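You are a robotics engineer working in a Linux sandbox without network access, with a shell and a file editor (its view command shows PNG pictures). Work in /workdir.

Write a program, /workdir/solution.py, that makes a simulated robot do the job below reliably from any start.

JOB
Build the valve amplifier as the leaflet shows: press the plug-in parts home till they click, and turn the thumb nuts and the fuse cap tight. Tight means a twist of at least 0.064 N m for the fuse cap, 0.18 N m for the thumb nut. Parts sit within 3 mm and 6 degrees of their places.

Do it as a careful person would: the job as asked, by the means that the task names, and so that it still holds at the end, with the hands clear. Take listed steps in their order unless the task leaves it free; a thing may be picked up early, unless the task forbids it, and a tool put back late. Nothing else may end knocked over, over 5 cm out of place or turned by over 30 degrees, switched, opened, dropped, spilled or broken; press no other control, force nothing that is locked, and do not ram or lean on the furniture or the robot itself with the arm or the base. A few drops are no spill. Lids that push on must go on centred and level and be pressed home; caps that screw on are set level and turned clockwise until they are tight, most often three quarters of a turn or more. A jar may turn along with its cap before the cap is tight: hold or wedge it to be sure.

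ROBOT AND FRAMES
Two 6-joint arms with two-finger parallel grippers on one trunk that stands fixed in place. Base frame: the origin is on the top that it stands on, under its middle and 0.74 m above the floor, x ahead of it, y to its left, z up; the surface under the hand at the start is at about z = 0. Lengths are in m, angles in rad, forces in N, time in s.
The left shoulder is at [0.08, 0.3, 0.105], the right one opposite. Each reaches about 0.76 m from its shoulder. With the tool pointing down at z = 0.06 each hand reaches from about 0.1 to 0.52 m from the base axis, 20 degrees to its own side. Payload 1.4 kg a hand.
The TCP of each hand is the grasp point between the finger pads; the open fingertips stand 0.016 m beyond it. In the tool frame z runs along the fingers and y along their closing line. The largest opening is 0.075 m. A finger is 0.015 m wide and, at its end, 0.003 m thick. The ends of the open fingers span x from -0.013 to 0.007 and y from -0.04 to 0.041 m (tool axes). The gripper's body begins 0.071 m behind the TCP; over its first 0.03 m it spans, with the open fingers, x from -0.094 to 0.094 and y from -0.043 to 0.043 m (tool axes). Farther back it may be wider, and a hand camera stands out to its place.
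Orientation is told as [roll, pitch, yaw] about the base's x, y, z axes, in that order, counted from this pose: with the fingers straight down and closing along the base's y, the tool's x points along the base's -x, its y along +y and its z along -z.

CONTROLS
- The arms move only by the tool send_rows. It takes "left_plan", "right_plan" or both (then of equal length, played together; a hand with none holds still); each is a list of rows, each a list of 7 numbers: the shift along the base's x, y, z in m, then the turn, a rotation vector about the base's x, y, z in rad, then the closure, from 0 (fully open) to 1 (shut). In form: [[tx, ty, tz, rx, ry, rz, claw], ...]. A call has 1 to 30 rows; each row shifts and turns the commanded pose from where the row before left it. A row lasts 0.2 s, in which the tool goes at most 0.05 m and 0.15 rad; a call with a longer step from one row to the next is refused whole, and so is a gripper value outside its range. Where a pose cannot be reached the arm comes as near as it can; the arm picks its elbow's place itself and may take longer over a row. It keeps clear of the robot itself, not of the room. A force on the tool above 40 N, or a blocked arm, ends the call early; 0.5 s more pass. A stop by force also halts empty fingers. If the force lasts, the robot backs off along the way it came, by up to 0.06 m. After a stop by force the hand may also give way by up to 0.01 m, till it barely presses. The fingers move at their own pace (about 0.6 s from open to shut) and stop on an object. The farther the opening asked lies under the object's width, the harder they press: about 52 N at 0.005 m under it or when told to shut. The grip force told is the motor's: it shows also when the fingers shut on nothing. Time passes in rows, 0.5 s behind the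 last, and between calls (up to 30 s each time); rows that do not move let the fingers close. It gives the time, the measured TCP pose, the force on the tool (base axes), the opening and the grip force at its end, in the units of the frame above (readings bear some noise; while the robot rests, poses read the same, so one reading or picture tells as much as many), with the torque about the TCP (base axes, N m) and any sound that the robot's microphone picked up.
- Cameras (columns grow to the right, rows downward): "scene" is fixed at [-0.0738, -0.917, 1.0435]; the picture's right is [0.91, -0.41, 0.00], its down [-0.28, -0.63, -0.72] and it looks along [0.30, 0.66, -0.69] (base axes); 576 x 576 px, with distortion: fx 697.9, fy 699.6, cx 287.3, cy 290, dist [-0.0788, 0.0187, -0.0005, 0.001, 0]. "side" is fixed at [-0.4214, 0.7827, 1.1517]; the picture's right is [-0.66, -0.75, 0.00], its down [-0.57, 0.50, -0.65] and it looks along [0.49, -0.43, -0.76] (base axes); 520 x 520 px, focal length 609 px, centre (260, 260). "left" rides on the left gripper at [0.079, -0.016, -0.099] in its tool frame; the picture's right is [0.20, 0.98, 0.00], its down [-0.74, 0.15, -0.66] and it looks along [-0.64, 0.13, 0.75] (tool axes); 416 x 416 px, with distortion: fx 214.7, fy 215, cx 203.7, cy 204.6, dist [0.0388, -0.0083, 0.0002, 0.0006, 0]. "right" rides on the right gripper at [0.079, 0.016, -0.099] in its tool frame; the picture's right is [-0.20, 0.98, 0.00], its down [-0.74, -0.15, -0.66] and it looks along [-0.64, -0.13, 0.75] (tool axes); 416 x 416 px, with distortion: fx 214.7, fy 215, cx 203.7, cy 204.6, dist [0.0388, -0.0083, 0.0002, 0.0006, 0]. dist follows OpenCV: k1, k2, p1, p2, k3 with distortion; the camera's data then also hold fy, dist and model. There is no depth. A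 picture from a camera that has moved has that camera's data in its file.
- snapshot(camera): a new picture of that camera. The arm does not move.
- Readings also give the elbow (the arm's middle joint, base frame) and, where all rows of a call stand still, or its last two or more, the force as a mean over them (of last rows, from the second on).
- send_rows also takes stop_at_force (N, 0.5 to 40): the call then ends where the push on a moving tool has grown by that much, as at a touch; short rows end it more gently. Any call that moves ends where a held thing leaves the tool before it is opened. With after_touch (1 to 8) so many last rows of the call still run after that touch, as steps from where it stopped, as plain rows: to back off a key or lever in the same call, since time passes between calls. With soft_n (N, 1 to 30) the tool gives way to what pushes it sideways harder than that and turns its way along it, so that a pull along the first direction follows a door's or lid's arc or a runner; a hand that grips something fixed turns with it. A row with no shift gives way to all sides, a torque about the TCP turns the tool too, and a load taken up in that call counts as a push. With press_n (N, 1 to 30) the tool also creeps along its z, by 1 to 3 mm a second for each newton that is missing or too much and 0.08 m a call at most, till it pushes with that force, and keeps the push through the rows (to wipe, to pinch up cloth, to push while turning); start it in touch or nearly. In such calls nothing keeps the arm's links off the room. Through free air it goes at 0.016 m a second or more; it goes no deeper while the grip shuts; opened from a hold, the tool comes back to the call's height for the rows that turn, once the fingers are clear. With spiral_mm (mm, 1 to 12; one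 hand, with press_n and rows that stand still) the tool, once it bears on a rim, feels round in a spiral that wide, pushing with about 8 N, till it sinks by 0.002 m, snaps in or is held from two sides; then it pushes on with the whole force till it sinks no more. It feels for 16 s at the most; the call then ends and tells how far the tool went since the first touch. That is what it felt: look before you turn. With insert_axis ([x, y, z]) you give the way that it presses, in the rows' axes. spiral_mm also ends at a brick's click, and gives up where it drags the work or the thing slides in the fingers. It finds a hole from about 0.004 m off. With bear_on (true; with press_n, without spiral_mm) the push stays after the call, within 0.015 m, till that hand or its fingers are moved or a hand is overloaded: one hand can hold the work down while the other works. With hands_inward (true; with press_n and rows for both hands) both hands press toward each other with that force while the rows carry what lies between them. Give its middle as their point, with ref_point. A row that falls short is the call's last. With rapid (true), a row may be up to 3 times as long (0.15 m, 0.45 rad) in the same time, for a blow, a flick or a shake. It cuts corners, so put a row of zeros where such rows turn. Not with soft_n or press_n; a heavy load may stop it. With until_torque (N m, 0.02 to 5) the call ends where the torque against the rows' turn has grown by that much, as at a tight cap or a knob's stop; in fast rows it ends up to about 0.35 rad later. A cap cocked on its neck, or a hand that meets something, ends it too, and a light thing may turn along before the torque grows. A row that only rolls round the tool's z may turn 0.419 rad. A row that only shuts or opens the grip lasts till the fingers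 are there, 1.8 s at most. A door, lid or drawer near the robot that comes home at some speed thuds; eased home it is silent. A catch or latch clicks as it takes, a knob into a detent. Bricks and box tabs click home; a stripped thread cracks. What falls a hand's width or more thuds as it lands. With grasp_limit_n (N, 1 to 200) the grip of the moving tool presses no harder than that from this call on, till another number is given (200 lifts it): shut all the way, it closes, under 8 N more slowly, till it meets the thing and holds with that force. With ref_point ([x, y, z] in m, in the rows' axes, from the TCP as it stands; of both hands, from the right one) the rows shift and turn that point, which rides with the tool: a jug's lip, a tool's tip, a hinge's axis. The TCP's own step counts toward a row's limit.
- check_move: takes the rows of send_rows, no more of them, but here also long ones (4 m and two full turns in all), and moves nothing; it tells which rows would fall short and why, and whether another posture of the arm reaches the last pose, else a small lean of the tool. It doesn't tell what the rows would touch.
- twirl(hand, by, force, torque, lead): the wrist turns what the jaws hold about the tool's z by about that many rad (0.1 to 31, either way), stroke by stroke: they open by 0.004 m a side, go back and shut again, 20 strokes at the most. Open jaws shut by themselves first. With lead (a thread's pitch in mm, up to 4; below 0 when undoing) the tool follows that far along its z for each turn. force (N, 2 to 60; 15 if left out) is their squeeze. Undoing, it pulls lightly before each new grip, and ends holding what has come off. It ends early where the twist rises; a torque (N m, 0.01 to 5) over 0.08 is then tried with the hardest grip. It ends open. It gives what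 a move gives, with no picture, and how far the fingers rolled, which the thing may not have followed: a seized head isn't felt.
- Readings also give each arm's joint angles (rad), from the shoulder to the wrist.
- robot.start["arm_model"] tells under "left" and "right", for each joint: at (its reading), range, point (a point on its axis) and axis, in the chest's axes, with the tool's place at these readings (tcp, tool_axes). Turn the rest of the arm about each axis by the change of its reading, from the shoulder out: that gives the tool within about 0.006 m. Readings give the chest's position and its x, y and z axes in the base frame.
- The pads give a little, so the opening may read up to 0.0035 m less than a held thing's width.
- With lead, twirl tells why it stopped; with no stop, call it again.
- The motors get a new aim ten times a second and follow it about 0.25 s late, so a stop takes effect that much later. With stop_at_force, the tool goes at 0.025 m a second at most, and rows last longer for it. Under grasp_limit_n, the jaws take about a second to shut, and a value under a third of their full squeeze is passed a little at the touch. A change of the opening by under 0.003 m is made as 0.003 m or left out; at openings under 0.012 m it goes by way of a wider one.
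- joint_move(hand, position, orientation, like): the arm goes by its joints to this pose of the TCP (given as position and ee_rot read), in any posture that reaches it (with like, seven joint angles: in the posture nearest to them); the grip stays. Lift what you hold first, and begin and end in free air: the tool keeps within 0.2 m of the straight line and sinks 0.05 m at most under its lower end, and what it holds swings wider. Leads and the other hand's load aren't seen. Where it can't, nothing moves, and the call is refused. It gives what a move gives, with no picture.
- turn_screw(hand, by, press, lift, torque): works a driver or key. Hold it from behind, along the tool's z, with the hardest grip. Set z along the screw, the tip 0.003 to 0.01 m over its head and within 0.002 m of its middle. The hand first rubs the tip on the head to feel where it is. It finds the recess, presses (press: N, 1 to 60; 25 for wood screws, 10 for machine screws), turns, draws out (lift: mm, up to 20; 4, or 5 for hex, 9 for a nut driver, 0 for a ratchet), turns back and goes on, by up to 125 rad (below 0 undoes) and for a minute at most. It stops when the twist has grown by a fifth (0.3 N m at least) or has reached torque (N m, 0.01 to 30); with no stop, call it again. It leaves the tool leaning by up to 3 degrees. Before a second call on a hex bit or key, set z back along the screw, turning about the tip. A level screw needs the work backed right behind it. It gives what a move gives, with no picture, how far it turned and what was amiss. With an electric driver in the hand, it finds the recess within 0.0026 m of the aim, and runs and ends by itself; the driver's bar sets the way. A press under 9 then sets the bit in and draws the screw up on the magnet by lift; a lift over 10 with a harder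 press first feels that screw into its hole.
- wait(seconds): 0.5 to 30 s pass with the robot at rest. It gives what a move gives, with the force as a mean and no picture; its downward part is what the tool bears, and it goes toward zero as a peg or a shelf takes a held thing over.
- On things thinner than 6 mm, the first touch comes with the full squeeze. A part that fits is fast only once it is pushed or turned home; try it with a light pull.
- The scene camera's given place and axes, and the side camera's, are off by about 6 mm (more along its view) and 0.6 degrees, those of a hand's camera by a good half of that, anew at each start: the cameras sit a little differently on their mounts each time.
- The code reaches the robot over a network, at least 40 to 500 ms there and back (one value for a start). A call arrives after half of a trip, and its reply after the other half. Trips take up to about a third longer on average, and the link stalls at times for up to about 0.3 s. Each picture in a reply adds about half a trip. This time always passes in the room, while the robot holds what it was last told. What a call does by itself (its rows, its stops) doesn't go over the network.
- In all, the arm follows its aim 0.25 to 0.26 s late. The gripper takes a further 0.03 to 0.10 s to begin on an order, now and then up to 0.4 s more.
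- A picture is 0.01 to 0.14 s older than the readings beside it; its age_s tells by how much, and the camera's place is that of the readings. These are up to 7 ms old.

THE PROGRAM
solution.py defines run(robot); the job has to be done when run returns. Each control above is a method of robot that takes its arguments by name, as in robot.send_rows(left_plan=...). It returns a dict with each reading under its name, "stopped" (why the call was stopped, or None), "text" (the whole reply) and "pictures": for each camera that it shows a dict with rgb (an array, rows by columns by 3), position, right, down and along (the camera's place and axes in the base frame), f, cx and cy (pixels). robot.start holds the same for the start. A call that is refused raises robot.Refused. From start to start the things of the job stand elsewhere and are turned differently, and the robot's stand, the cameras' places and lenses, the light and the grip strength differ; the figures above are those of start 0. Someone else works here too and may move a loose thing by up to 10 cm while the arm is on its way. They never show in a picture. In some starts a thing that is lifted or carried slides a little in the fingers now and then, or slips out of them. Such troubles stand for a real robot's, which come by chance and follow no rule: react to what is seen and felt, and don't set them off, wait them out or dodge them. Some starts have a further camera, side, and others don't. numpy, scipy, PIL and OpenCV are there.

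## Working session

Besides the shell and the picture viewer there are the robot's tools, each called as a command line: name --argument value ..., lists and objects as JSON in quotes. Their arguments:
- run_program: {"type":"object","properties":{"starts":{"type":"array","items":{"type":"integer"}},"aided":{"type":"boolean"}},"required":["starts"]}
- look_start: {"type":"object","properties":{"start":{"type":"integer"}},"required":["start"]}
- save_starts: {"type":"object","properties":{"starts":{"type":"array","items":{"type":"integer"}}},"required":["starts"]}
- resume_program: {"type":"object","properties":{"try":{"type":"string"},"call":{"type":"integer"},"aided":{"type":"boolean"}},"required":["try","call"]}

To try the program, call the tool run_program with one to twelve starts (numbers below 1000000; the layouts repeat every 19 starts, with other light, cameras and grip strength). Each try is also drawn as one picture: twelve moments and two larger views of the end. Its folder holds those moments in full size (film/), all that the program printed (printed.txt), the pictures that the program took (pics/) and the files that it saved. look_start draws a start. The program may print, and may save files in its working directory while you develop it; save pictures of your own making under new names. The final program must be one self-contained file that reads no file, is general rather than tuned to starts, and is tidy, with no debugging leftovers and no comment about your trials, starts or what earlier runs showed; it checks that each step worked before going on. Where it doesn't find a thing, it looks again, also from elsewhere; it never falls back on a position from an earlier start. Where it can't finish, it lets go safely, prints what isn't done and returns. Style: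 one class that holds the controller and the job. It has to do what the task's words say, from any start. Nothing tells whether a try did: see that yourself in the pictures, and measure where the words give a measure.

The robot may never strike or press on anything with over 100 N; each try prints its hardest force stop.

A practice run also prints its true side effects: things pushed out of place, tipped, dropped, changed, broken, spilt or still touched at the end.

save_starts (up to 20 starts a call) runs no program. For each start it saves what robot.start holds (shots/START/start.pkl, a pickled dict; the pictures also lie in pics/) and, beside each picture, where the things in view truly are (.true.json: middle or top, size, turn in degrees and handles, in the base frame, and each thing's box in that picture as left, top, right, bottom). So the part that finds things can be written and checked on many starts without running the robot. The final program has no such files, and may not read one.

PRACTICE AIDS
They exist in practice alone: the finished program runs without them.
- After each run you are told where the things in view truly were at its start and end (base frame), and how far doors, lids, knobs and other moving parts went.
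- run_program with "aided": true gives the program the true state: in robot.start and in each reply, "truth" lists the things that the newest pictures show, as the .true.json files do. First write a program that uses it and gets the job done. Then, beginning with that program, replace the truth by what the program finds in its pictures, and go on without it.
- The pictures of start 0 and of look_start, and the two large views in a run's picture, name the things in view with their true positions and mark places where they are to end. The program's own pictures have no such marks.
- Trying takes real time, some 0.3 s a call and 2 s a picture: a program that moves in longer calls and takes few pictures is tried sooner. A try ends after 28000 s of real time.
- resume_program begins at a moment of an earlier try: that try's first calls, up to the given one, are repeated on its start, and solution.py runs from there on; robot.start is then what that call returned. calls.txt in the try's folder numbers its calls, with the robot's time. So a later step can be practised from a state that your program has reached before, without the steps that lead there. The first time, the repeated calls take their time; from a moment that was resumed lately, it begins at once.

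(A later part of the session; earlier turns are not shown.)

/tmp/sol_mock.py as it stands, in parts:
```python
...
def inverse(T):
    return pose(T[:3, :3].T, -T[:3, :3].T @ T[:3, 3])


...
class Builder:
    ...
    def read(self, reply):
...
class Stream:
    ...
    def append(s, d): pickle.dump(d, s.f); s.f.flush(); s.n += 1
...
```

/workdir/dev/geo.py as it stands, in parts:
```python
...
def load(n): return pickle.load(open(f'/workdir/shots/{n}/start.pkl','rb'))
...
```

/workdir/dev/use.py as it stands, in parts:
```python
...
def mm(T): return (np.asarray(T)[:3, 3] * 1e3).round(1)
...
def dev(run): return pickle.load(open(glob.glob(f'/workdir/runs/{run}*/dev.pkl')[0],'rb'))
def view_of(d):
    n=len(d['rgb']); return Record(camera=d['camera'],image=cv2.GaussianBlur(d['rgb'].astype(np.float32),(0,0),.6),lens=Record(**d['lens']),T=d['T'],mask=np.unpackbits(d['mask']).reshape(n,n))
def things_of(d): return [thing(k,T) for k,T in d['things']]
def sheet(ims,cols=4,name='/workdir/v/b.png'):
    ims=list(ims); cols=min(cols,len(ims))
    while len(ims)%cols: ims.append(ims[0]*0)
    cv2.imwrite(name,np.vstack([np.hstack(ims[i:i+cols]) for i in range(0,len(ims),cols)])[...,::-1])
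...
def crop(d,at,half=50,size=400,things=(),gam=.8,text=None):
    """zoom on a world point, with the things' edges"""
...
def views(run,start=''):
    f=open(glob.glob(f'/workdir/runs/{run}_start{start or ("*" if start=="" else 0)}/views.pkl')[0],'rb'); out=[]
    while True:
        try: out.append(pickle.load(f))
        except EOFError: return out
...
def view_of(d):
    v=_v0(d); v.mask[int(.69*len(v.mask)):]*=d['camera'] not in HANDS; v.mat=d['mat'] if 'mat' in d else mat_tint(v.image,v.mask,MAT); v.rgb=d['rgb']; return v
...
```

run_program --starts '[57,58,59,60,61,62,63,64,66,67,68,70]' --aided true

```text
start 57: the program ran to its end; ended at 2659 s after 1450 calls; force stops 0; side effects: none; picture: runs/028_start57/film.png
truly, at the start (base frame, m): amplifier chassis middle [0.29, 0.108, 0.055], turned -7.0 degrees; ceramic fuse middle [0.319, 0.387, 0.024], turned -88.0 degrees; output transformer middle [0.466, -0.401, 0.021], turned -89.0 degrees; output transformer middle [0.32, -0.152, 0.021], turned 16.0 degrees; valve guard middle [0.356, -0.312, 0.017], turned -1.0 degrees; rectifier valve middle [0.339, 0.598, 0.015], turned -174.0 degrees; fuse cap middle [0.161, -0.104, 0.012], turned 77.0 degrees; input valve middle [0.26, 0.288, 0.011], turned 60.0 degrees; output valve middle [0.204, 0.366, 0.011], turned -134.0 degrees; screening can middle [0.115, 0.566, 0.013], turned 10.0 degrees; capacitor middle [0.455, 0.614, 0.018], turned -12.0 degrees; fluted knob middle [0.366, -0.062, 0.01], turned -146.0 degrees; thumb nut middle [0.39, -0.207, 0.007], turned 49.0 degrees; thumb nut middle [0.428, -0.078, 0.007], turned -24.0 degrees; input valve middle [0.451, 0.335, 0.011], turned -170.0 degrees; output valve middle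 [0.554, 0.529, 0.011], turned 10.0 degrees
truly, at the end (base frame, m): amplifier chassis middle [0.29, 0.108, 0.055], turned -7.0 degrees; output transformer middle [0.182, 0.198, 0.073], turned 156.0 degrees; output transformer middle [0.416, 0.167, 0.073], turned 53.0 degrees; valve guard middle [0.283, 0.064, 0.09], turned 173.0 degrees; rectifier valve middle [0.291, 0.12, 0.095], turned -93.0 degrees; fuse cap middle [0.158, 0.137, 0.076], turned -13.0 degrees; input valve middle [0.255, 0.067, 0.08], turned 69.0 degrees; output valve middle [0.372, 0.052, 0.092], turned -69.0 degrees; screening can middle [0.313, 0.06, 0.084], turned -99.0 degrees; capacitor middle [0.23, 0.128, 0.078], turned -75.0 degrees; fluted knob middle [0.336, 0.009, 0.062], turned -152.0 degrees; thumb nut middle [0.428, 0.045, 0.1], turned -167.0 degrees; thumb nut middle [0.14, 0.082, 0.1], turned 42.0 degrees; input valve middle [0.313, 0.06, 0.08], turned -126.0 degrees; output valve middle [0.197, 0.075, 0.092], turned 38.0 degrees; screening can middle [0.255, 0.067, 0.084], turned 123.0 degrees
Trouble: the left hand misses the nut that it is to turn.
Trouble: the left hand misses the nut that it is to turn.
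Trouble: the left hand misses the nut that it is to turn.
Trouble: the left hand misses the nut that it is to turn.
fitted 20
wall 3367 cpu 59 calls 1450 pics 203

start 58: the program ran to its end; ended at 1250 s after 655 calls; force stops 0; side effects: kit capacitor1 is still touched; picture: runs/028_start58/film.png
truly, at the start (base frame, m): amplifier chassis middle [0.304, 0.105, 0.055], turned 5.0 degrees; ceramic fuse middle [0.303, 0.382, 0.024], turned -89.0 degrees; output transformer middle [0.488, -0.224, 0.021], turned -65.0 degrees; output transformer middle [0.198, -0.152, 0.021], turned 166.0 degrees; valve guard middle [0.36, -0.31, 0.017], turned 0.0 degrees; rectifier valve middle [0.164, 0.421, 0.015], turned -116.0 degrees; fuse cap middle [0.388, -0.078, 0.012], turned -172.0 degrees; input valve middle [0.1, 0.562, 0.011], turned -154.0 degrees; output valve middle [0.47, 0.439, 0.011], turned -130.0 degrees; screening can middle [0.208, 0.54, 0.013], turned 61.0 degrees; capacitor middle [0.319, 0.609, 0.018], turned 111.0 degrees; fluted knob middle [0.512, -0.009, 0.01], turned 175.0 degrees; thumb nut middle [0.437, -0.145, 0.007], turned -154.0 degrees; thumb nut middle [0.452, -0.072, 0.007], turned -138.0 degrees; input valve middle [0.064, 0.445, 0.011], turned -69.0 degrees; output valve middle [0.229, 0.294, 0.011], turned 9.0 degrees
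truly, at the end (base frame, m): amplifier chassis middle [0.304, 0.105, 0.055], turned 5.0 degrees; output transformer middle [0.18, 0.17, 0.073], turned 99.0 degrees; output transformer middle [0.415, 0.19, 0.073], turned -131.0 degrees; valve guard middle [0.36, -0.31, 0.017], turned 0.0 degrees; rectifier valve middle [0.303, 0.117, 0.095], turned 32.0 degrees; fuse cap middle [0.168, 0.106, 0.076], turned -88.0 degrees; input valve middle [0.1, 0.562, 0.011], turned -154.0 degrees; output valve middle [0.47, 0.439, 0.011], turned -130.0 degrees; screening can middle [0.208, 0.54, 0.013], turned 61.0 degrees; capacitor middle [0.319, 0.609, 0.018], turned 111.0 degrees; fluted knob middle [0.512, -0.009, 0.01], turned 175.0 degrees; thumb nut middle [0.437, -0.145, 0.007], turned -154.0 degrees; thumb nut middle [0.452, -0.072, 0.007], turned -138.0 degrees; input valve middle [0.064, 0.445, 0.011], turned -69.0 degrees; output valve middle [0.229, 0.294, 0.011], turned 9.0 degrees; screening can middle [0.457, 0.579, 0.013], turned 153.0 degrees
Trouble: the capacitor does not go into its place.
Trouble: no room on the mat for the capacitor.
Trouble: no room on the mat for the capacitor.
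Trouble: no room on the mat for the capacitor.
Trouble: no room on the mat for the capacitor.
Trouble: no room on the mat for the capacitor.
Trouble: no room on the mat for the capacitor.
Trouble: no room on the mat for the capacitor.
Not done: capacitor 1, capacitor 2, input valve 1, input valve 2, output valve 1, output valve 2, can 1, can 2, guard 1, nut 3, nut 4, knob 1, knob 2
Trouble: no room on the mat for the capacitor.
fitted 7
wall 1355 cpu 37 calls 655 pics 109

start 59: the program ran to its end; ended at 3358 s after 1485 calls; force stops 0; side effects: none; picture: runs/028_start59/film.png
truly, at the start (base frame, m): amplifier chassis middle [0.29, 0.162, 0.055], turned -94.0 degrees; ceramic fuse middle [0.32, 0.38, 0.024], turned -90.0 degrees; output transformer middle [0.495, -0.015, 0.021], turned 68.0 degrees; output transformer middle [0.453, -0.222, 0.021], turned -156.0 degrees; valve guard middle [0.331, -0.339, 0.017], turned 5.0 degrees; rectifier valve middle [0.191, 0.574, 0.015], turned -101.0 degrees; fuse cap middle [0.201, -0.165, 0.012], turned -54.0 degrees; input valve middle [0.235, 0.484, 0.011], turned -172.0 degrees; output valve middle [0.52, 0.429, 0.011], turned 162.0 degrees; screening can middle [0.384, 0.633, 0.013], turned 170.0 degrees; capacitor middle [0.286, 0.586, 0.018], turned -96.0 degrees; fluted knob middle [0.15, -0.067, 0.01], turned -16.0 degrees; thumb nut middle [0.131, -0.018, 0.007], turned -22.0 degrees; thumb nut middle [0.141, -0.175, 0.007], turned -22.0 degrees; input valve middle [0.465, 0.205, 0.011], turned 15.0 degrees; output valve middle [0.588, 0.532, 0.011], turned -66.0 degrees
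truly, at the end (base frame, m): amplifier chassis middle [0.289, 0.162, 0.055], turned -94.0 degrees; output transformer middle [0.372, 0.275, 0.073], turned 75.0 degrees; output transformer middle [0.357, 0.039, 0.073], turned 13.0 degrees; valve guard middle [0.245, 0.165, 0.09], turned 86.0 degrees; rectifier valve middle [0.301, 0.161, 0.095], turned 51.0 degrees; fuse cap middle [0.31, 0.296, 0.076], turned -7.0 degrees; input valve middle [0.243, 0.136, 0.08], turned -178.0 degrees; output valve middle [0.239, 0.077, 0.092], turned 66.0 degrees; screening can middle [0.243, 0.136, 0.084], turned -78.0 degrees; capacitor middle [0.297, 0.099, 0.078], turned 160.0 degrees; fluted knob middle [0.194, 0.11, 0.062], turned -177.0 degrees; thumb nut middle [0.357, 0.039, 0.101], turned 10.0 degrees; thumb nut middle [0.372, 0.274, 0.101], turned 11.0 degrees; input valve middle [0.246, 0.193, 0.08], turned 138.0 degrees; output valve middle [0.25, 0.252, 0.092], turned 163.0 degrees; screening can middle [0.246, 0.193, 0.084], turned 70.0 degrees
Trouble: the transformer is not where it was.
Trouble: no camera gets a close view.
Trouble: no camera gets a close view.
Trouble: no camera gets a close view.
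fitted 20
wall 3998 cpu 71 calls 1485 pics 230

start 60: the program ran to its end; ended at 3309 s after 1428 calls; force stops 0; side effects: none; picture: runs/028_start60/film.png
truly, at the start (base frame, m): amplifier chassis middle [0.32, 0.13, 0.055], turned -90.0 degrees; ceramic fuse middle [0.32, 0.38, 0.024], turned -90.0 degrees; output transformer middle [0.491, 0.035, 0.021], turned -49.0 degrees; output transformer middle [0.47, -0.142, 0.021], turned 35.0 degrees; valve guard middle [0.325, -0.316, 0.017], turned -3.0 degrees; rectifier valve middle [0.523, 0.443, 0.015], turned -117.0 degrees; fuse cap middle [0.129, -0.122, 0.012], turned 62.0 degrees; input valve middle [0.187, 0.402, 0.011], turned -147.0 degrees; output valve middle [0.613, 0.517, 0.011], turned 26.0 degrees; screening can middle [0.17, 0.209, 0.013], turned -102.0 degrees; capacitor middle [0.503, 0.318, 0.018], turned -151.0 degrees; fluted knob middle [0.473, 0.126, 0.01], turned 165.0 degrees; thumb nut middle [0.379, -0.114, 0.007], turned -104.0 degrees; thumb nut middle [0.464, -0.41, 0.007], turned -21.0 degrees; input valve middle [0.417, 0.326, 0.011], turned 122.0 degrees; output valve middle [0.248, 0.53, 0.011], turned 64.0 degrees
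truly, at the end (base frame, m): amplifier chassis middle [0.32, 0.13, 0.055], turned -90.0 degrees; output transformer middle [0.395, 0.013, 0.073], turned -77.0 degrees; output transformer middle [0.395, 0.248, 0.073], turned 89.0 degrees; valve guard middle [0.276, 0.131, 0.09], turned 90.0 degrees; rectifier valve middle [0.332, 0.13, 0.095], turned -119.0 degrees; fuse cap middle [0.332, 0.265, 0.076], turned 174.0 degrees; input valve middle [0.275, 0.101, 0.08], turned -136.0 degrees; output valve middle [0.275, 0.218, 0.092], turned 121.0 degrees; screening can middle [0.275, 0.159, 0.084], turned 81.0 degrees; capacitor middle [0.332, 0.192, 0.078], turned -35.0 degrees; fluted knob middle [0.228, 0.188, 0.062], turned -49.0 degrees; thumb nut middle [0.395, 0.248, 0.101], turned -64.0 degrees; thumb nut middle [0.275, -0.015, 0.1], turned 52.0 degrees; input valve middle [0.275, 0.159, 0.08], turned -95.0 degrees; output valve middle [0.275, 0.042, 0.092], turned 57.0 degrees; screening can middle [0.275, 0.101, 0.084], turned -105.0 degrees
fitted 20
wall 3891 cpu 67 calls 1428 pics 203

start 61: the program ran to its end; ended at 2203 s after 1115 calls; force stops 0; side effects: none; picture: runs/028_start61/film.png
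truly, at the start (base frame, m): amplifier chassis middle [0.32, 0.23, 0.055], turned -90.0 degrees; ceramic fuse middle [0.354, 0.49, 0.024], turned -90.0 degrees; output transformer middle [0.312, -0.102, 0.021], turned -147.0 degrees; output transformer middle [0.526, -0.104, 0.021], turned -49.0 degrees; valve guard middle [0.297, -0.209, 0.017], turned -2.0 degrees; rectifier valve middle [0.495, 0.344, 0.015], turned 78.0 degrees; fuse cap middle [0.187, -0.276, 0.012], turned -5.0 degrees; input valve middle [0.208, 0.549, 0.011], turned -102.0 degrees; output valve middle [0.131, 0.452, 0.011], turned 80.0 degrees; screening can middle [0.22, 0.465, 0.013], turned -123.0 degrees; capacitor middle [0.547, 0.575, 0.018], turned -4.0 degrees; fluted knob middle [0.395, -0.101, 0.01], turned 27.0 degrees; thumb nut middle [0.103, -0.141, 0.007], turned -170.0 degrees; thumb nut middle [0.458, -0.017, 0.007], turned -127.0 degrees; input valve middle [0.162, 0.267, 0.011], turned -46.0 degrees; output valve middle [0.137, 0.382, 0.011], turned 50.0 degrees
truly, at the end (base frame, m): amplifier chassis middle [0.32, 0.23, 0.055], turned -90.0 degrees; output transformer middle [0.395, 0.112, 0.073], turned -129.0 degrees; output transformer middle [0.396, 0.348, 0.073], turned -152.0 degrees; valve guard middle [0.297, -0.209, 0.017], turned -2.0 degrees; rectifier valve middle [0.332, 0.23, 0.095], turned 92.0 degrees; fuse cap middle [0.332, 0.365, 0.076], turned 158.0 degrees; input valve middle [0.275, 0.201, 0.08], turned 145.0 degrees; output valve middle [0.275, 0.142, 0.092], turned 148.0 degrees; screening can middle [0.22, 0.465, 0.013], turned -123.0 degrees; capacitor middle [0.332, 0.168, 0.078], turned 150.0 degrees; fluted knob middle [0.395,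 -0.101, 0.01], turned 27.0 degrees; thumb nut middle [0.103, -0.141, 0.007], turned -170.0 degrees; thumb nut middle [0.458, -0.017, 0.007], turned -127.0 degrees; input valve middle [0.275, 0.259, 0.08], turned -89.0 degrees; output valve middle [0.137, 0.382, 0.011], turned 50.0 degrees; screening can middle [0.156, 0.641, 0.013], turned -177.0 degrees
Trouble: the left hand missed the output valve.
Trouble: the left hand missed the output valve.
Trouble: the left hand missed the output valve.
Trouble: the left hand missed the output valve.
Trouble: the left hand missed the output valve.
Trouble: the left hand missed the output valve.
Trouble: the left hand missed the output valve.
Trouble: the left hand missed the output valve.
Not done: output valve 2, can 1, can 2, guard 1, nut 3, nut 4, knob 1, knob 2
fitted 12
wall 2287 cpu 77 calls 1115 pics 218

start 62: the program ran to its end; ended at 3149 s after 1379 calls; force stops 0; side effects: none; picture: runs/028_start62/film.png
truly, at the start (base frame, m): amplifier chassis middle [0.328, -0.287, 0.055], turned -91.0 degrees; output transformer middle [0.435, -0.553, 0.021], turned 167.0 degrees; output transformer middle [0.588, -0.588, 0.021], turned 84.0 degrees; valve guard middle [0.363, -0.699, 0.017], turned -4.0 degrees; rectifier valve middle [0.191, 0.167, 0.015], turned -71.0 degrees; fuse cap middle [0.397, -0.486, 0.012], turned -144.0 degrees; input valve middle [0.183, 0.008, 0.011], turned -96.0 degrees; output valve middle [0.072, -0.125, 0.011], turned 143.0 degrees; screening can middle [0.469, 0.077, 0.013], turned -70.0 degrees; capacitor middle [0.568, 0.089, 0.018], turned -55.0 degrees; fluted knob middle [0.512, -0.442, 0.01], turned -170.0 degrees; thumb nut middle [0.37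, -0.599, 0.007], turned -7.0 degrees; thumb nut middle [0.121, -0.48, 0.007], turned 160.0 degrees; input valve middle [0.223, 0.056, 0.011], turned -96.0 degrees; output valve middle [0.489, -0.269, 0.011], turned 2.0 degrees; screening can middle [0.48, 0.183, 0.013], turned 101.0 degrees
truly, at the end (base frame, m): amplifier chassis middle [0.328, -0.287, 0.055], turned -91.0 degrees; output transformer middle [0.401, -0.406, 0.073], turned -173.0 degrees; output transformer middle [0.407, -0.17, 0.073], turned -141.0 degrees; valve guard middle [0.283, -0.286, 0.09], turned -91.0 degrees; rectifier valve middle [0.34, -0.287, 0.095], turned 77.0 degrees; fuse cap middle [0.344, -0.152, 0.076], turned 81.0 degrees; input valve middle [0.284, -0.257, 0.08], turned -144.0 degrees; output valve middle [0.281, -0.374, 0.092], turned 170.0 degrees; screening can middle [0.284, -0.257, 0.084], turned 125.0 degrees; capacitor middle [0.342, -0.225, 0.078], turned 171.0 degrees; fluted knob middle [0.235, -0.343, 0.062], turned -45.0 degrees; thumb nut middle [0.406, -0.17, 0.101], turned -177.0 degrees; thumb nut middle [0.401, -0.406, 0.101], turned 7.0 degrees; input valve middle [0.283, -0.315, 0.08], turned -41.0 degrees; output valve middle [0.285, -0.198, 0.092], turned 82.0 degrees; screening can middle [0.283, -0.315, 0.084], turned -76.0 degrees
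Trouble: the rectifier is not where it was.
Trouble: the capacitor is not where it was.
fitted 20
wall 3671 cpu 69 calls 1379 pics 222

start 63: the program ran to its end; ended at 2916 s after 1563 calls; force stops 1, the hardest at 48 N; side effects: kit can1 is still touched; picture: runs/028_start63/film.png
truly, at the start (base frame, m): amplifier chassis middle [0.32, -0.17, 0.055], turned -90.0 degrees; output transformer middle [0.412, -0.41, 0.021], turned -72.0 degrees; output transformer middle [0.603, -0.467, 0.021], turned -4.0 degrees; valve guard middle [0.406, -0.603, 0.017], turned -7.0 degrees; rectifier valve middle [0.543, 0.209, 0.015], turned 98.0 degrees; fuse cap middle [0.102, -0.445, 0.012], turned 92.0 degrees; input valve middle [0.491, -0.04, 0.011], turned 75.0 degrees; output valve middle [0.41, 0.032, 0.011], turned -41.0 degrees; screening can middle [0.469, 0.155, 0.013], turned -177.0 degrees; capacitor middle [0.287, 0.287, 0.018], turned 158.0 degrees; fluted knob middle [0.143, -0.399, 0.01], turned -134.0 degrees; thumb nut middle [0.517, -0.229, 0.007], turned -9.0 degrees; thumb nut middle [0.205, -0.626, 0.007], turned -10.0 degrees; input valve middle [0.113, -0.056, 0.011], turned -100.0 degrees; output valve middle [0.181, 0.086, 0.011], turned -107.0 degrees; screening can middle [0.504, 0.056, 0.013], turned -99.0 degrees
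truly, at the end (base frame, m): amplifier chassis middle [0.32, -0.17, 0.055], turned -90.0 degrees; output transformer middle [0.395, -0.288, 0.073], turned 35.0 degrees; output transformer middle [0.395, -0.052, 0.073], turned 33.0 degrees; valve guard middle [0.406, -0.603, 0.017], turned -7.0 degrees; rectifier valve middle [0.332, -0.17, 0.095], turned -60.0 degrees; fuse cap middle [0.332, -0.035, 0.076], turned 10.0 degrees; input valve middle [0.275, -0.141, 0.08], turned -177.0 degrees; output valve middle [0.275, -0.082, 0.092], turned 30.0 degrees; screening can middle [0.275, -0.199, 0.084], turned -67.0 degrees; capacitor middle [0.332, -0.108, 0.078], turned -107.0 degrees; fluted knob middle [0.143, -0.399, 0.01], turned -134.0 degrees; thumb nut middle [0.458, -0.189, 0.007], turned -14.0 degrees; thumb nut middle [0.395, -0.288, 0.101], turned -132.0 degrees; input valve middle [0.275, -0.199, 0.08], turned -39.0 degrees; output valve middle [0.275, -0.258, 0.092], turned 12.0 degrees; screening can middle [0.295, 0.435, 0.287], turned -16.0 degrees
Trouble: the nut is not where it was.
Trouble: the right hand misses the nut that it is to turn.
Trouble: the right hand missed the capacitor.
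Trouble: the input valve is not where it was.
Trouble: the right hand missed the can.
Trouble: the can is not where it was.
Trouble: no can is to be seen.
Trouble: no can is to be seen.
Trouble: no can is to be seen.
Trouble: no room on the mat for the can.
Trouble: no room on the mat for the can.
Trouble: no room on the mat for the can.
Not done: can 2, guard 1, nut 3, nut 4, knob 1, knob 2
Trouble: no room on the mat for the can.
fitted 14
wall 2799 cpu 136 calls 1563 pics 408

start 64: the program ran to its end; ended at 2785 s after 1405 calls; force stops 2, the hardest at 50 N; side effects: none; picture: runs/028_start64/film.png
truly, at the start (base frame, m): amplifier chassis middle [0.299, -0.259, 0.055], turned -93.0 degrees; output transformer middle [0.136, -0.602, 0.021], turned -179.0 degrees; output transformer middle [0.489, -0.608, 0.021], turned 8.0 degrees; valve guard middle [0.342, -0.699, 0.017], turned 4.0 degrees; rectifier valve middle [0.259, -0.024, 0.015], turned -116.0 degrees; fuse cap middle [0.3, -0.494, 0.012], turned -34.0 degrees; input valve middle [0.207, 0.173, 0.011], turned 5.0 degrees; output valve middle [0.438, -0.011, 0.011], turned -2.0 degrees; screening can middle [0.489, 0.093, 0.013], turned -27.0 degrees; capacitor middle [0.348, 0.229, 0.018], turned 93.0 degrees; fluted knob middle [0.111, -0.468, 0.01], turned -7.0 degrees; thumb nut middle [0.532, -0.427, 0.007], turned 146.0 degrees; thumb nut middle [0.478, -0.436, 0.007], turned -81.0 degrees; input valve middle [0.478, -0.204, 0.011], turned -104.0 degrees; output valve middle [0.59, 0.099, 0.011], turned -28.0 degrees; screening can middle [0.496, 0.183, 0.013], turned 30.0 degrees
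truly, at the end (base frame, m): amplifier chassis middle [0.299, -0.259, 0.055], turned -93.0 degrees; output transformer middle [0.368, -0.381, 0.073], turned -75.0 degrees; output transformer middle [0.38, -0.144, 0.073], turned 63.0 degrees; valve guard middle [0.255, -0.257, 0.09], turned -93.0 degrees; rectifier valve middle [0.311, -0.26, 0.095], turned -100.0 degrees; fuse cap middle [0.317, -0.125, 0.076], turned 99.0 degrees; input valve middle [0.253, -0.286, 0.08], turned -68.0 degrees; output valve middle [0.25, -0.345, 0.092], turned -10.0 degrees; screening can middle [0.253, -0.286, 0.084], turned 93.0 degrees; capacitor middle [0.308, -0.322, 0.078], turned 92.0 degrees; fluted knob middle [0.21, -0.197, 0.062], turned 145.0 degrees; thumb nut middle [0.247, -0.402, 0.1], turned 129.0 degrees; thumb nut middle [0.368, -0.381, 0.101], turned -117.0 degrees; input valve middle [0.255, -0.228, 0.08], turned 58.0 degrees; output valve middle [0.258, -0.169, 0.092], turned 14.0 degrees; screening can middle [0.255, -0.228, 0.084], turned 131.0 degrees
Trouble: the nut is not where it was.
Trouble: the left hand missed the input valve.
fitted 20
wall 3337 cpu 62 calls 1405 pics 214

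start 66: the program ran to its end; ended at 2760 s after 1473 calls; force stops 0; side effects: none; picture: runs/028_start66/film.png
truly, at the start (base frame, m): amplifier chassis middle [0.32, 0.23, 0.055], turned -90.0 degrees; ceramic fuse middle [0.32, 0.48, 0.024], turned -90.0 degrees; output transformer middle [0.316, -0.311, 0.021], turned -125.0 degrees; output transformer middle [0.492, 0.146, 0.021], turned 162.0 degrees; valve guard middle [0.449, -0.23, 0.017], turned -1.0 degrees; rectifier valve middle [0.439, 0.447, 0.015], turned 113.0 degrees; fuse cap middle [0.251, -0.057, 0.012], turned 23.0 degrees; input valve middle [0.227, 0.492, 0.011], turned -71.0 degrees; output valve middle [0.522, 0.357, 0.011], turned -137.0 degrees; screening can middle [0.203, 0.568, 0.013], turned 93.0 degrees; capacitor middle [0.504, 0.447, 0.018], turned 15.0 degrees; fluted knob middle [0.076, -0.052, 0.01], turned -92.0 degrees; thumb nut middle [0.548, -0.063, 0.007], turned 13.0 degrees; thumb nut middle [0.044, 0.066, 0.007], turned -172.0 degrees; input valve middle [0.132, 0.454, 0.011], turned 42.0 degrees; output valve middle [0.151, 0.352, 0.011], turned -8.0 degrees
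truly, at the end (base frame, m): amplifier chassis middle [0.32, 0.23, 0.055], turned -90.0 degrees; ceramic fuse middle [0.332, 0.365, 0.068], turned 42.0 degrees; output transformer middle [0.395, 0.348, 0.073], turned -154.0 degrees; output transformer middle [0.395, 0.112, 0.073], turned 142.0 degrees; valve guard middle [0.275, 0.231, 0.09], turned 90.0 degrees; rectifier valve middle [0.332, 0.23, 0.095], turned 92.0 degrees; fuse cap middle [0.332, 0.365, 0.076], turned 64.0 degrees; input valve middle [0.275, 0.201, 0.08], turned -40.0 degrees; output valve middle [0.275, 0.318, 0.092], turned -178.0 degrees; screening can middle [0.275, 0.201, 0.084], turned -133.0 degrees; capacitor middle [0.332, 0.168, 0.078], turned -41.0 degrees; fluted knob middle [0.228, 0.172, 0.062], turned 106.0 degrees; thumb nut middle [0.275, 0.375, 0.1], turned 104.0 degrees; thumb nut middle [0.395, 0.348, 0.101], turned -51.0 degrees; input valve middle [0.275, 0.259, 0.08], turned -139.0 degrees; output valve middle [0.275, 0.142, 0.092], turned -178.0 degrees
Trouble: the output valve is not where it was.
fitted 20
wall 3236 cpu 76 calls 1473 pics 225

start 67: the program ran to its end; ended at 773 s after 382 calls; force stops 2, the hardest at 41 N; side effects: none; picture: runs/028_start67/film.png
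truly, at the start (base frame, m): amplifier chassis middle [0.373, 0.24, 0.055], turned -179.0 degrees; ceramic fuse middle [0.366, 0.437, 0.024], turned -80.0 degrees; output transformer middle [0.374, 0.058, 0.021], turned 72.0 degrees; output transformer middle [0.471, -0.052, 0.021], turned -125.0 degrees; valve guard middle [0.337, -0.215, 0.017], turned -3.0 degrees; rectifier valve middle [0.28, 0.559, 0.015], turned 163.0 degrees; fuse cap middle [0.257, 0.007, 0.012], turned 103.0 degrees; input valve middle [0.058, 0.638, 0.011], turned -47.0 degrees; output valve middle [0.255, 0.63, 0.011], turned 174.0 degrees; screening can middle [0.348, 0.687, 0.013], turned 81.0 degrees; capacitor middle [0.514, 0.589, 0.018], turned 55.0 degrees; fluted knob middle [0.36, -0.135, 0.01], turned -139.0 degrees; thumb nut middle [0.161, 0.223, 0.007], turned 59.0 degrees; thumb nut middle [0.356, -0.019, 0.007], turned 105.0 degrees; input valve middle [0.201, 0.461, 0.011], turned 159.0 degrees; output valve middle [0.152, 0.357, 0.011], turned -157.0 degrees
truly, at the end (base frame, m): amplifier chassis middle [0.373, 0.24, 0.055], turned -179.0 degrees; ceramic fuse middle [0.366, 0.437, 0.024], turned -80.0 degrees; output transformer middle [0.256, 0.163, 0.073], turned 57.0 degrees; output transformer middle [0.492, 0.167, 0.073], turned 130.0 degrees; valve guard middle [0.337, -0.215, 0.017], turned -3.0 degrees; rectifier valve middle [0.28, 0.559, 0.015], turned 163.0 degrees; fuse cap middle [0.257, 0.007, 0.012], turned 103.0 degrees; input valve middle [0.058, 0.638, 0.011], turned -47.0 degrees; output valve middle [0.255, 0.63, 0.011], turned 174.0 degrees; screening can middle [0.348, 0.687, 0.013], turned 81.0 degrees; capacitor middle [0.514, 0.589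, 0.018], turned 55.0 degrees; fluted knob middle [0.36, -0.135, 0.01], turned -139.0 degrees; thumb nut middle [0.161, 0.223, 0.007], turned 59.0 degrees; thumb nut middle [0.492, 0.167, 0.107], turned 79.0 degrees; input valve middle [0.201, 0.461, 0.011], turned 159.0 degrees; output valve middle [0.152, 0.357, 0.011], turned -157.0 degrees
Trouble: the left hand misses the nut that it is to turn.
Trouble: the left hand misses the nut that it is to turn.
Trouble: the left hand misses the nut that it is to turn.
Trouble: the left hand misses the nut that it is to turn.
Trouble: the left hand misses the nut that it is to turn.
Trouble: the left hand misses the nut that it is to turn.
Trouble: the left hand misses the nut that it is to turn.
Trouble: something is in the way of the left hand.
Not done: nut 2, fuse 1, fuse cap 1, rectifier 1, capacitor 1, capacitor 2, input valve 1, input valve 2, output valve 1, output valve 2, can 1, can 2, guard 1, nut 3, nut 4, knob 1, knob 2
fitted 4
wall 783 cpu 30 calls 382 pics 80

start 68: the program ran to its end; ended at 1806 s after 925 calls; force stops 1, the hardest at 57 N; side effects: none; picture: runs/028_start68/film.png
truly, at the start (base frame, m): amplifier chassis middle [0.32, -0.17, 0.055], turned -90.0 degrees; output transformer middle [0.495, -0.313, 0.021], turned -116.0 degrees; output transformer middle [0.498, -0.471, 0.021], turned 79.0 degrees; valve guard middle [0.362, -0.61, 0.017], turned 0.0 degrees; rectifier valve middle [0.575, 0.074, 0.015], turned -117.0 degrees; fuse cap middle [0.163, -0.339, 0.012], turned -119.0 degrees; input valve middle [0.142, 0.279, 0.011], turned -14.0 degrees; output valve middle [0.476, 0.159, 0.011], turned -135.0 degrees; screening can middle [0.124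, 0.024, 0.013], turned 107.0 degrees; capacitor middle [0.567, 0.144, 0.018], turned 153.0 degrees; fluted knob middle [0.355, -0.383, 0.01], turned -49.0 degrees; thumb nut middle [0.481, -0.098, 0.007], turned 152.0 degrees; thumb nut middle [0.284, -0.426, 0.007], turned 130.0 degrees; input valve middle [0.141, -0.086, 0.011], turned 93.0 degrees; output valve middle [0.475, 0.296, 0.011], turned 180.0 degrees; screening can middle [0.394, 0.267, 0.013], turned -53.0 degrees
truly, at the end (base frame, m): amplifier chassis middle [0.32, -0.17, 0.055], turned -90.0 degrees; output transformer middle [0.395, -0.288, 0.073], turned -90.0 degrees; output transformer middle [0.395, -0.053, 0.073], turned 119.0 degrees; valve guard middle [0.362, -0.61, 0.017], turned 0.0 degrees; rectifier valve middle [0.332, -0.17, 0.095], turned 73.0 degrees; fuse cap middle [0.332, -0.035, 0.076], turned -134.0 degrees; input valve middle [0.142, 0.279, 0.011], turned -14.0 degrees; output valve middle [0.476, 0.159, 0.011], turned -135.0 degrees; screening can middle [0.124, 0.024, 0.013], turned 107.0 degrees; capacitor middle [0.332, -0.108, 0.078], turned -125.0 degrees; fluted knob middle [0.355, -0.383, 0.01], turned -49.0 degrees; thumb nut middle [0.481, -0.098, 0.007], turned 152.0 degrees; thumb nut middle [0.395, -0.288, 0.101], turned -10.0 degrees; input valve middle [0.275, -0.199, 0.08], turned 27.0 degrees; output valve middle [0.475, 0.296, 0.011], turned 180.0 degrees; screening can middle [0.394, 0.267, 0.013], turned -53.0 degrees
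Trouble: the right hand misses the nut that it is to turn.
Trouble: the right hand misses the nut that it is to turn.
Trouble: no hand gets hold of the input valve.
Trouble: no hand gets hold of the input valve.
Trouble: no hand gets hold of the input valve.
Trouble: no hand gets hold of the input valve.
Trouble: the left hand missed the input valve.
Trouble: no hand gets hold of the input valve.
Trouble: no hand gets hold of the input valve.
Trouble: no hand gets hold of the input valve.
Not done: input valve 2, output valve 1, output valve 2, can 1, can 2, guard 1, nut 3, nut 4, knob 1, knob 2
fitted 10
wall 1852 cpu 79 calls 925 pics 190

start 70: the program ran to its end; ended at 2366 s after 1272 calls; force stops 1, the hardest at 48 N; side effects: none; picture: runs/028_start70/film.png
truly, at the start (base frame, m): amplifier chassis middle [0.32, -0.17, 0.055], turned -90.0 degrees; output transformer middle [0.37, -0.403, 0.021], turned -117.0 degrees; output transformer middle [0.516, -0.449, 0.021], turned -100.0 degrees; valve guard middle [0.383, -0.638, 0.017], turned -14.0 degrees; rectifier valve middle [0.509, -0.124, 0.015], turned 78.0 degrees; fuse cap middle [0.5, -0.295, 0.012], turned -66.0 degrees; input valve middle [0.533, 0.283, 0.011], turned 173.0 degrees; output valve middle [0.468, 0.088, 0.011], turned -41.0 degrees; screening can middle [0.167, 0.245, 0.013], turned -46.0 degrees; capacitor middle [0.514, -0.019, 0.018], turned 131.0 degrees; fluted knob middle [0.394, -0.481, 0.01], turned -105.0 degrees; thumb nut middle [0.518, -0.213, 0.007], turned -61.0 degrees; thumb nut middle [0.152, -0.55, 0.007], turned -13.0 degrees; input valve middle [0.472, 0.22, 0.011], turned -33.0 degrees; output valve middle [0.105, 0.143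, 0.011], turned 107.0 degrees; screening can middle [0.236, 0.045, 0.013], turned -72.0 degrees
truly, at the end (base frame, m): amplifier chassis middle [0.32, -0.17, 0.055], turned -90.0 degrees; output transformer middle [0.396, -0.288, 0.073], turned 133.0 degrees; output transformer middle [0.395, -0.052, 0.073], turned -65.0 degrees; valve guard middle [0.275, -0.169, 0.091], turned 90.0 degrees; rectifier valve middle [0.332, -0.17, 0.095], turned -6.0 degrees; fuse cap middle [0.332, -0.035, 0.076], turned -175.0 degrees; input valve middle [0.275, -0.141, 0.08], turned 40.0 degrees; output valve middle [0.275, -0.082, 0.092], turned 43.0 degrees; screening can middle [0.275, -0.141, 0.084], turned 98.0 degrees; capacitor middle [0.332, -0.232, 0.078], turned 4.0 degrees; fluted knob middle [0.394, -0.481, 0.01], turned -105.0 degrees; thumb nut middle [0.395, -0.052, 0.101], turned -105.0 degrees; thumb nut middle [0.395, -0.288, 0.101], turned 21.0 degrees; input valve middle [0.275, -0.199, 0.08], turned 26.0 degrees; output valve middle [0.275, -0.258, 0.092], turned -173.0 degrees; screening can middle [0.275, -0.199, 0.084], turned 114.0 degrees
Trouble: the right hand missed the nut.
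Trouble: the right hand misses the nut that it is to turn.
Trouble: the rectifier is not where it was.
Trouble: the right hand missed the nut.
Trouble: the right hand missed the nut.
Trouble: the right hand missed the nut.
Trouble: the right hand missed the nut.
Trouble: the right hand missed the nut.
Trouble: the right hand missed the nut.
Trouble: the right hand missed the nut.
Trouble: the right hand missed the nut.
Not done: nut 3, nut 4, knob 1, knob 2
fitted 16
wall 2754 cpu 68 calls 1272 pics 223
```

```bash
cd /workdir; cat lg.sh; cat dev/use.py; grep -n "TEXT" runs/028_*/log.txt | cut -c1-260 | head -40
```

```text
#!/bin/bash
# lg.sh NNN_startS [width]: the log from the survey's end on
sed -n '/CHECKPOINT survey/,$p' /workdir/runs/$1*/log.txt | grep -v "^   blob\|^  blob" | sed "s/array//g; s/np.float64//g; s/np.float32//g; s/  */ /g; s/[][(),']//g; s/tool err//; s/truth in chassis/TR/" | cut -c1-${2:-200}
import sys,time,pickle,json,glob
exec(''.join(open(f).read() for f in sorted(glob.glob('/workdir/src/*.py'))))
np.set_printoptions(precision=1, suppress=True, linewidth=200)
def mm(T): return (np.asarray(T)[:3, 3] * 1e3).round(1)
def tw(T): d = to_twist(T); return np.r_[d[:3] / DEG, d[3:] * 1e3].round(1)
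def dev(run): return pickle.load(open(glob.glob(f'/workdir/runs/{run}*/dev.pkl')[0],'rb'))
def view_of(d):
    n=len(d['rgb']); return Record(camera=d['camera'],image=cv2.GaussianBlur(d['rgb'].astype(np.float32),(0,0),.6),lens=Record(**d['lens']),T=d['T'],mask=np.unpackbits(d['mask']).reshape(n,n))
def things_of(d): return [thing(k,T) for k,T in d['things']]
def sheet(ims,cols=4,name='/workdir/v/b.png'):
    ims=list(ims); cols=min(cols,len(ims))
    while len(ims)%cols: ims.append(ims[0]*0)
    cv2.imwrite(name,np.vstack([np.hstack(ims[i:i+cols]) for i in range(0,len(ims),cols)])[...,::-1])
def lab(im,t):
    im=np.ascontiguousarray(im); cv2.putText(im,str(t),(4,16),0,.5,(255,255,0),1); return im
def crop(d,at,half=50,size=400,things=(),gam=.8,text=None):
    """zoom on a world point, with the things' edges"""
    v=view_of(d); c=project(v.lens,apply(inverse(v.T),at)) if len(at)==3 else np.array(at,float); k=size/2/half
    M=np.array([[k,0,size/2-k*c[0]],[0,k,size/2-k*c[1]]]); im=cv2.warpAffine((255*(d['rgb']/255.)**gam).astype(np.uint8),M,(size,size),flags=cv2.INTER_CUBIC)
    for t in things:
        e=expected_edges(v,t,[o for o in things if o is not t])
        if e:
            for p in e.pixels@M[:,:2].T+M[:,2]: cv2.circle(im,(int(round(p[0])),int(round(p[1]))),1,(0,255,0),-1)
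    return lab(im,text if text is not None else f"{d['n']} {d['tag']}")

def views(run,start=''):
    f=open(glob.glob(f'/workdir/runs/{run}_start{start or ("*" if start=="" else 0)}/views.pkl')[0],'rb'); out=[]
    while True:
        try: out.append(pickle.load(f))
        except EOFError: return out
_v0=view_of
def view_of(d):
    v=_v0(d); v.mask[int(.69*len(v.mask)):]*=d['camera'] not in HANDS; v.mat=d['mat'] if 'mat' in d else mat_tint(v.image,v.mask,MAT); v.rgb=d['rgb']; return v
exec(open('/workdir/dev/xlib.py').read().split('def truth_of')[0]); 
def truth_parts(ch,start):
    b=Record(chassis=ch); P=truth_things(b,start%19)
    for t in P:
        if abs(t.T[2,2])<.5:
            c=centre(t); ax=t.T[:3,2]
            if 'valve' in t.kind: ax=-t.T[:3,1]
            if t.kind=='capacitor': ax=-ax
            t.T=along(ax,c,Z)@shift(*-t.shape.middle)
    return P
runs/028_start63/log.txt:108:   TEXT n 336 send_rows ['stopped in row 1 (right hand): the force on the tool passed its limit at 48 N (the readings are from after the stop); the commanded pose is now the measured one']
runs/028_start63/log.txt:395:   TEXT n 1088 send_rows ['stopped in row 5 (left hand): the arm was blocked; the commanded pose is now the measured one']
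runs/028_start64/log.txt:224:   TEXT n 670 send_rows ['stopped in row 1 (left hand): the force on the tool passed its limit at 50 N (the readings are from after the stop); the commanded pose is now the measured one']
runs/028_start64/log.txt:242:   TEXT n 723 send_rows ['stopped in row 3 (right hand): the force on the tool passed its limit at 41 N (the readings are from after the stop); the commanded pose is now the measured one']
runs/028_start67/log.txt:118:   TEXT n 365 send_rows ['stopped in row 3 (left hand): the force on the tool passed its limit at 40 N (the readings are from after the stop); the commanded pose is now the measured one']
runs/028_start67/log.txt:127:   TEXT n 380 send_rows ['stopped in row 2 (left hand): the force on the tool passed its limit at 41 N (the readings are from after the stop); the commanded pose is now the measured one']
runs/028_start68/log.txt:100:   TEXT n 315 send_rows ['stopped in row 1 (right hand): the force on the tool passed its limit at 57 N (the readings are from after the stop); the commanded pose is now the measured one']
runs/028_start70/log.txt:104:   TEXT n 329 send_rows ['stopped in row 1 (right hand): the force on the tool passed its limit at 48 N (the readings are from after the stop); the commanded pose is now the measured one']
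```

```bash
cd /workdir && awk '/===== nut 1/,/CHECKPOINT fuse0/' runs/028_start67/log.txt | cut -c1-250 | head -70
```

```text
===== nut 1 t 645.7
CHECKPOINT nut1 call 294
   fits nut {'left': (3, np.float64(2.1)), 'right': (0, np.float64(inf))}
   route nut ('left', np.float64(2.1))
   locate nut (np.float64(3.12), np.float64(1.0))
   pick fit nut [-0.  -0.  -0.  -1.2  0.2 -0. ] 0.80 99
   in hand nut [-0.   0.1  0.  -1.1 -0.1  0.1] 0.89 70
   bring nut 0.9
   sight left [ 0.1 -0.  -0.2 -1.6 -1.1  0.1] 0.65 219
   in hand nut [-0.   0.1 -0.  -0.9 -0.2 -0.1] 0.83 70
   sight left [-0.1  0.2  0.1  0.1  0.1  0.1] 0.68 222
   in hand nut [-0.   0.2  0.  -0.7 -0.1 -0.3] 0.81 70
set down n 313 mid [ -2.7   0.7 113.4] TR None F [ 7.9 -3.3 10. ] M [11. 11.  7.] w 24.5 
[2.0N 4.7 -0.1 -2.6]stuck n 315 mid [  0.4  -0.2 111.2] TR None F [-11.3   3.9  -4.1] M [  5. -10.  10.] w 24.5 
[2.0N 1.3 -1.3 -3.8]felt True n 318 mid [  0.6  -1.2 106.8] TR None F [ 5.6 -2.3 11.3] M [-1. 23.  6.] w 24.3 
   strokes left (130, array([  0., 165.,   0.,   0.,   0.,  19.]))
   sight left [ 0.  -0.1  0.1 -0.3  0.3  0.5] 0.59 394
TROUBLE n 328 the left hand misses the nut that it is to turn ['do_step', 'do_step', 'tighten']
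===== nut 1 t 700.4
   strokes left (130, array([  0., 165.,   0.,   0.,   0.,  19.]))
   sight left [ 0.5  0.2  0.2  2.3 -0.5  2. ] 0.44 342
TROUBLE n 336 the left hand misses the nut that it is to turn ['do_step', 'do_step', 'tighten']
===== nut 1 t 710.4
   strokes left (130, array([  0., 165.,   0.,   0.,   0.,  19.]))
   sight left [-0.1  0.2  0.1  0.4  0.  -0.4] 0.13 378
TROUBLE n 344 the left hand misses the nut that it is to turn ['do_step', 'do_step', 'tighten']
===== nut 1 t 720.9
   strokes left (130, array([  0., 165.,   0.,   0.,   0.,  19.]))
   sight left [ 0.3 -0.  -0.2 -1.2 -1.7 -0.2] 0.57 354
TROUBLE n 352 the left hand misses the nut that it is to turn ['do_step', 'do_step', 'tighten']
===== nut 1 t 732.5
   strokes left (130, array([  0., 165.,   0.,   0.,   0.,  19.]))
   sight left [-0.5  0.3  0.2 -0.3  2.4 -0.3] 0.40 352
TROUBLE n 360 the left hand misses the nut that it is to turn ['do_step', 'do_step', 'tighten']
===== nut 1 t 743.8
   strokes left (130, array([  0., 165.,   0.,   0.,   0.,  19.]))
   sight left [ 0.1  0.3  0.5  0.6  0.7 -0.8] 0.32 338
   TEXT n 365 send_rows ['stopped in row 3 (left hand): the force on the tool passed its limit at 40 N (the readings are from after the stop); the commanded pose is now the measured one']
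TROUBLE n 368 the left hand misses the nut that it is to turn ['do_step', 'do_step', 'tighten']
===== nut 1 t 754.4
   strokes left (130, array([  0., 165.,   0.,   0.,   0.,  19.]))
   sight left [-0.5  0.1  0.4  1.1  2.2 -1.3] 0.40 351
TROUBLE n 376 the left hand misses the nut that it is to turn ['do_step', 'do_step', 'tighten']
===== nut 1 t 765.8
   strokes left (130, array([  0., 165.,   0.,   0.,   0.,  19.]))
   sight left [ 0.3  0.3  0.4  0.7  0.2 -0.7] 0.35 332
   TEXT n 380 send_rows ['stopped in row 2 (left hand): the force on the tool passed its limit at 41 N (the readings are from after the stop); the commanded pose is now the measured one']
TROUBLE n 380 something is in the way of the left hand ['do_step', 'do_step', 'tighten', 'close_in']
```

```bash
cd /workdir && sed -n '319,336p' runs/028_start67/calls.txt | cut -c1-250; sed -n '319,336p' runs/028_start67/calls_log.txt | cut -c1-200; cat > /tmp/a.py <<'E'
exec(open('/workdir/dev/use.py').read())
V=[d for d in views('028',67) if 305<d['n']<382]
ims=[]
for d in V[:8]:
    v=view_of(d); T=things_of(d); ch=[t for t in T if t.kind=='chassis'][0]
    ims.append(crop(d,(208,208),208,416,[t for t in T if t.kind in('chassis','nut','transformer')]))
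    print(d['n'],mm(inverse(ch.T)@d['arms']['left']['tool']),d['arms']['left']['width'],d['arms']['left']['motor'].round(2).tolist())
sheet(ims)
L=pickle.load(open('/workdir/runs/028_start67/dev.pkl','rb'))['lags']
for l in L:
    if 319<l['n']<337: print(l['n'],l['done'],(l['err']*1e3).round(),l['F'],l['kw'])
E
python3 /tmp/a.py
```

```text
319 683.6 s send_rows
320 685.6 s send_rows
321 686.9 s send_rows
322 690.2 s send_rows
323 690.4 s snapshot
324 692.8 s send_rows
325 694.2 s send_rows
326 695.3 s send_rows
327 697.3 s send_rows
328 698.5 s send_rows
329 700.4 s wait
330 701.6 s send_rows
331 701.8 s snapshot
332 703.4 s send_rows
333 704.6 s send_rows
334 705.5 s send_rows
335 707.3 s send_rows
336 708.7 s send_rows
319 t=683.6 send_rows {'left_plan': 1} None []
320 t=685.6 send_rows {'left_plan': 1} None []
321 t=686.9 send_rows {'left_plan': 3} None []
322 t=690.2 send_rows {'left_plan': 12} None []
323 t=None snapshot {'camera': 'left'} None 
324 t=692.8 send_rows {'left_plan': 3, 'stop_at_force': 25} None []
325 t=694.2 send_rows {'left_plan': 3} None []
326 t=695.3 send_rows {'left_plan': 2} None []
327 t=697.3 send_rows {'left_plan': 1, 'grasp_limit_n': 45} None []
328 t=698.5 send_rows {'left_plan': 1} None []
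329 t=700.4 wait {'seconds': 1} None []
330 t=701.6 send_rows {'left_plan': 5} None []
331 t=None snapshot {'camera': 'left'} None 
332 t=703.4 send_rows {'left_plan': 2, 'stop_at_force': 25} None []
333 t=704.6 send_rows {'left_plan': 2} None []
334 t=705.5 send_rows {'left_plan': 2} None []
335 t=707.3 send_rows {'left_plan': 1, 'grasp_limit_n': 45} None []
336 t=708.7 send_rows {'left_plan': 1} None []
323 [-140.3   83.9  144.3] 0.0364 [-0.3, 0.79, 0.63, 1.49, 0.23, -1.1]
331 [-126.    79.8  124.5] 0.0366 [-0.3, 0.75, 0.77, 1.45, 0.22, -1.1]
339 [-107.4   66.3  120.6] 0.0367 [-0.3, 0.72, 0.84, 1.48, 0.26, -1.09]
347 [-133.2   91.5  129. ] 0.0376 [-0.31, 0.83, 0.61, 1.52, 0.19, -1.1]
355 [-130.7   83.   130.9] 0.0364 [-0.31, 0.8, 0.66, 1.5, 0.23, -1.12]
363 [-126.4   80.5  121.5] 0.036 [-0.3, 0.72, 0.85, 1.39, 0.22, -1.1]
371 [-131.5   82.6  131.5] 0.0367 [-0.31, 0.81, 0.65, 1.51, 0.21, -1.11]
379 [-126.7   80.8  119.6] 0.0364 [-0.3, 0.72, 0.84, 1.39, 0.21, -1.11]
321 True [-0.  4. -7. 12. -0. -0.] [-9.6  3.4 -3.8] {}
322 True [ -2.  27. -57.  31.  11.  -5.] [-2.6  1.5 -1.4] {'rest': 2}
324 True [ 0. 24. -3. 42. -0.  4.] [ 2.7 -1.4 14.1] {'rest': 1, 'stop_at_force': 25}
325 True [ 2.  4. 16. 18. -4.  4.] [-1.8  0.7 24.6] {'rest': 1}
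326 True [ 1. -2.  8. 21. -0.  2.] [ 3.7 -2.4 30.1] {'rest': 1}
330 True [  -2.   72. -215.   70.   15.   -2.] [ 2.7 -2.4 26.2] {'rest': 2}
332 True [  3.  15. -23.  50.  -3.   0.] [ 4.5 -2.1 28.9] {'rest': 1, 'stop_at_force': 25}
333 True [  5.  18. -28.  54.  -5.   1.] [-3.4 -0.3 26.6] {'rest': 1}
334 True [  5.  35. -57.  74.  -5.   0.] [ 3.5 -4.7 30.9] {'rest': 1}
```

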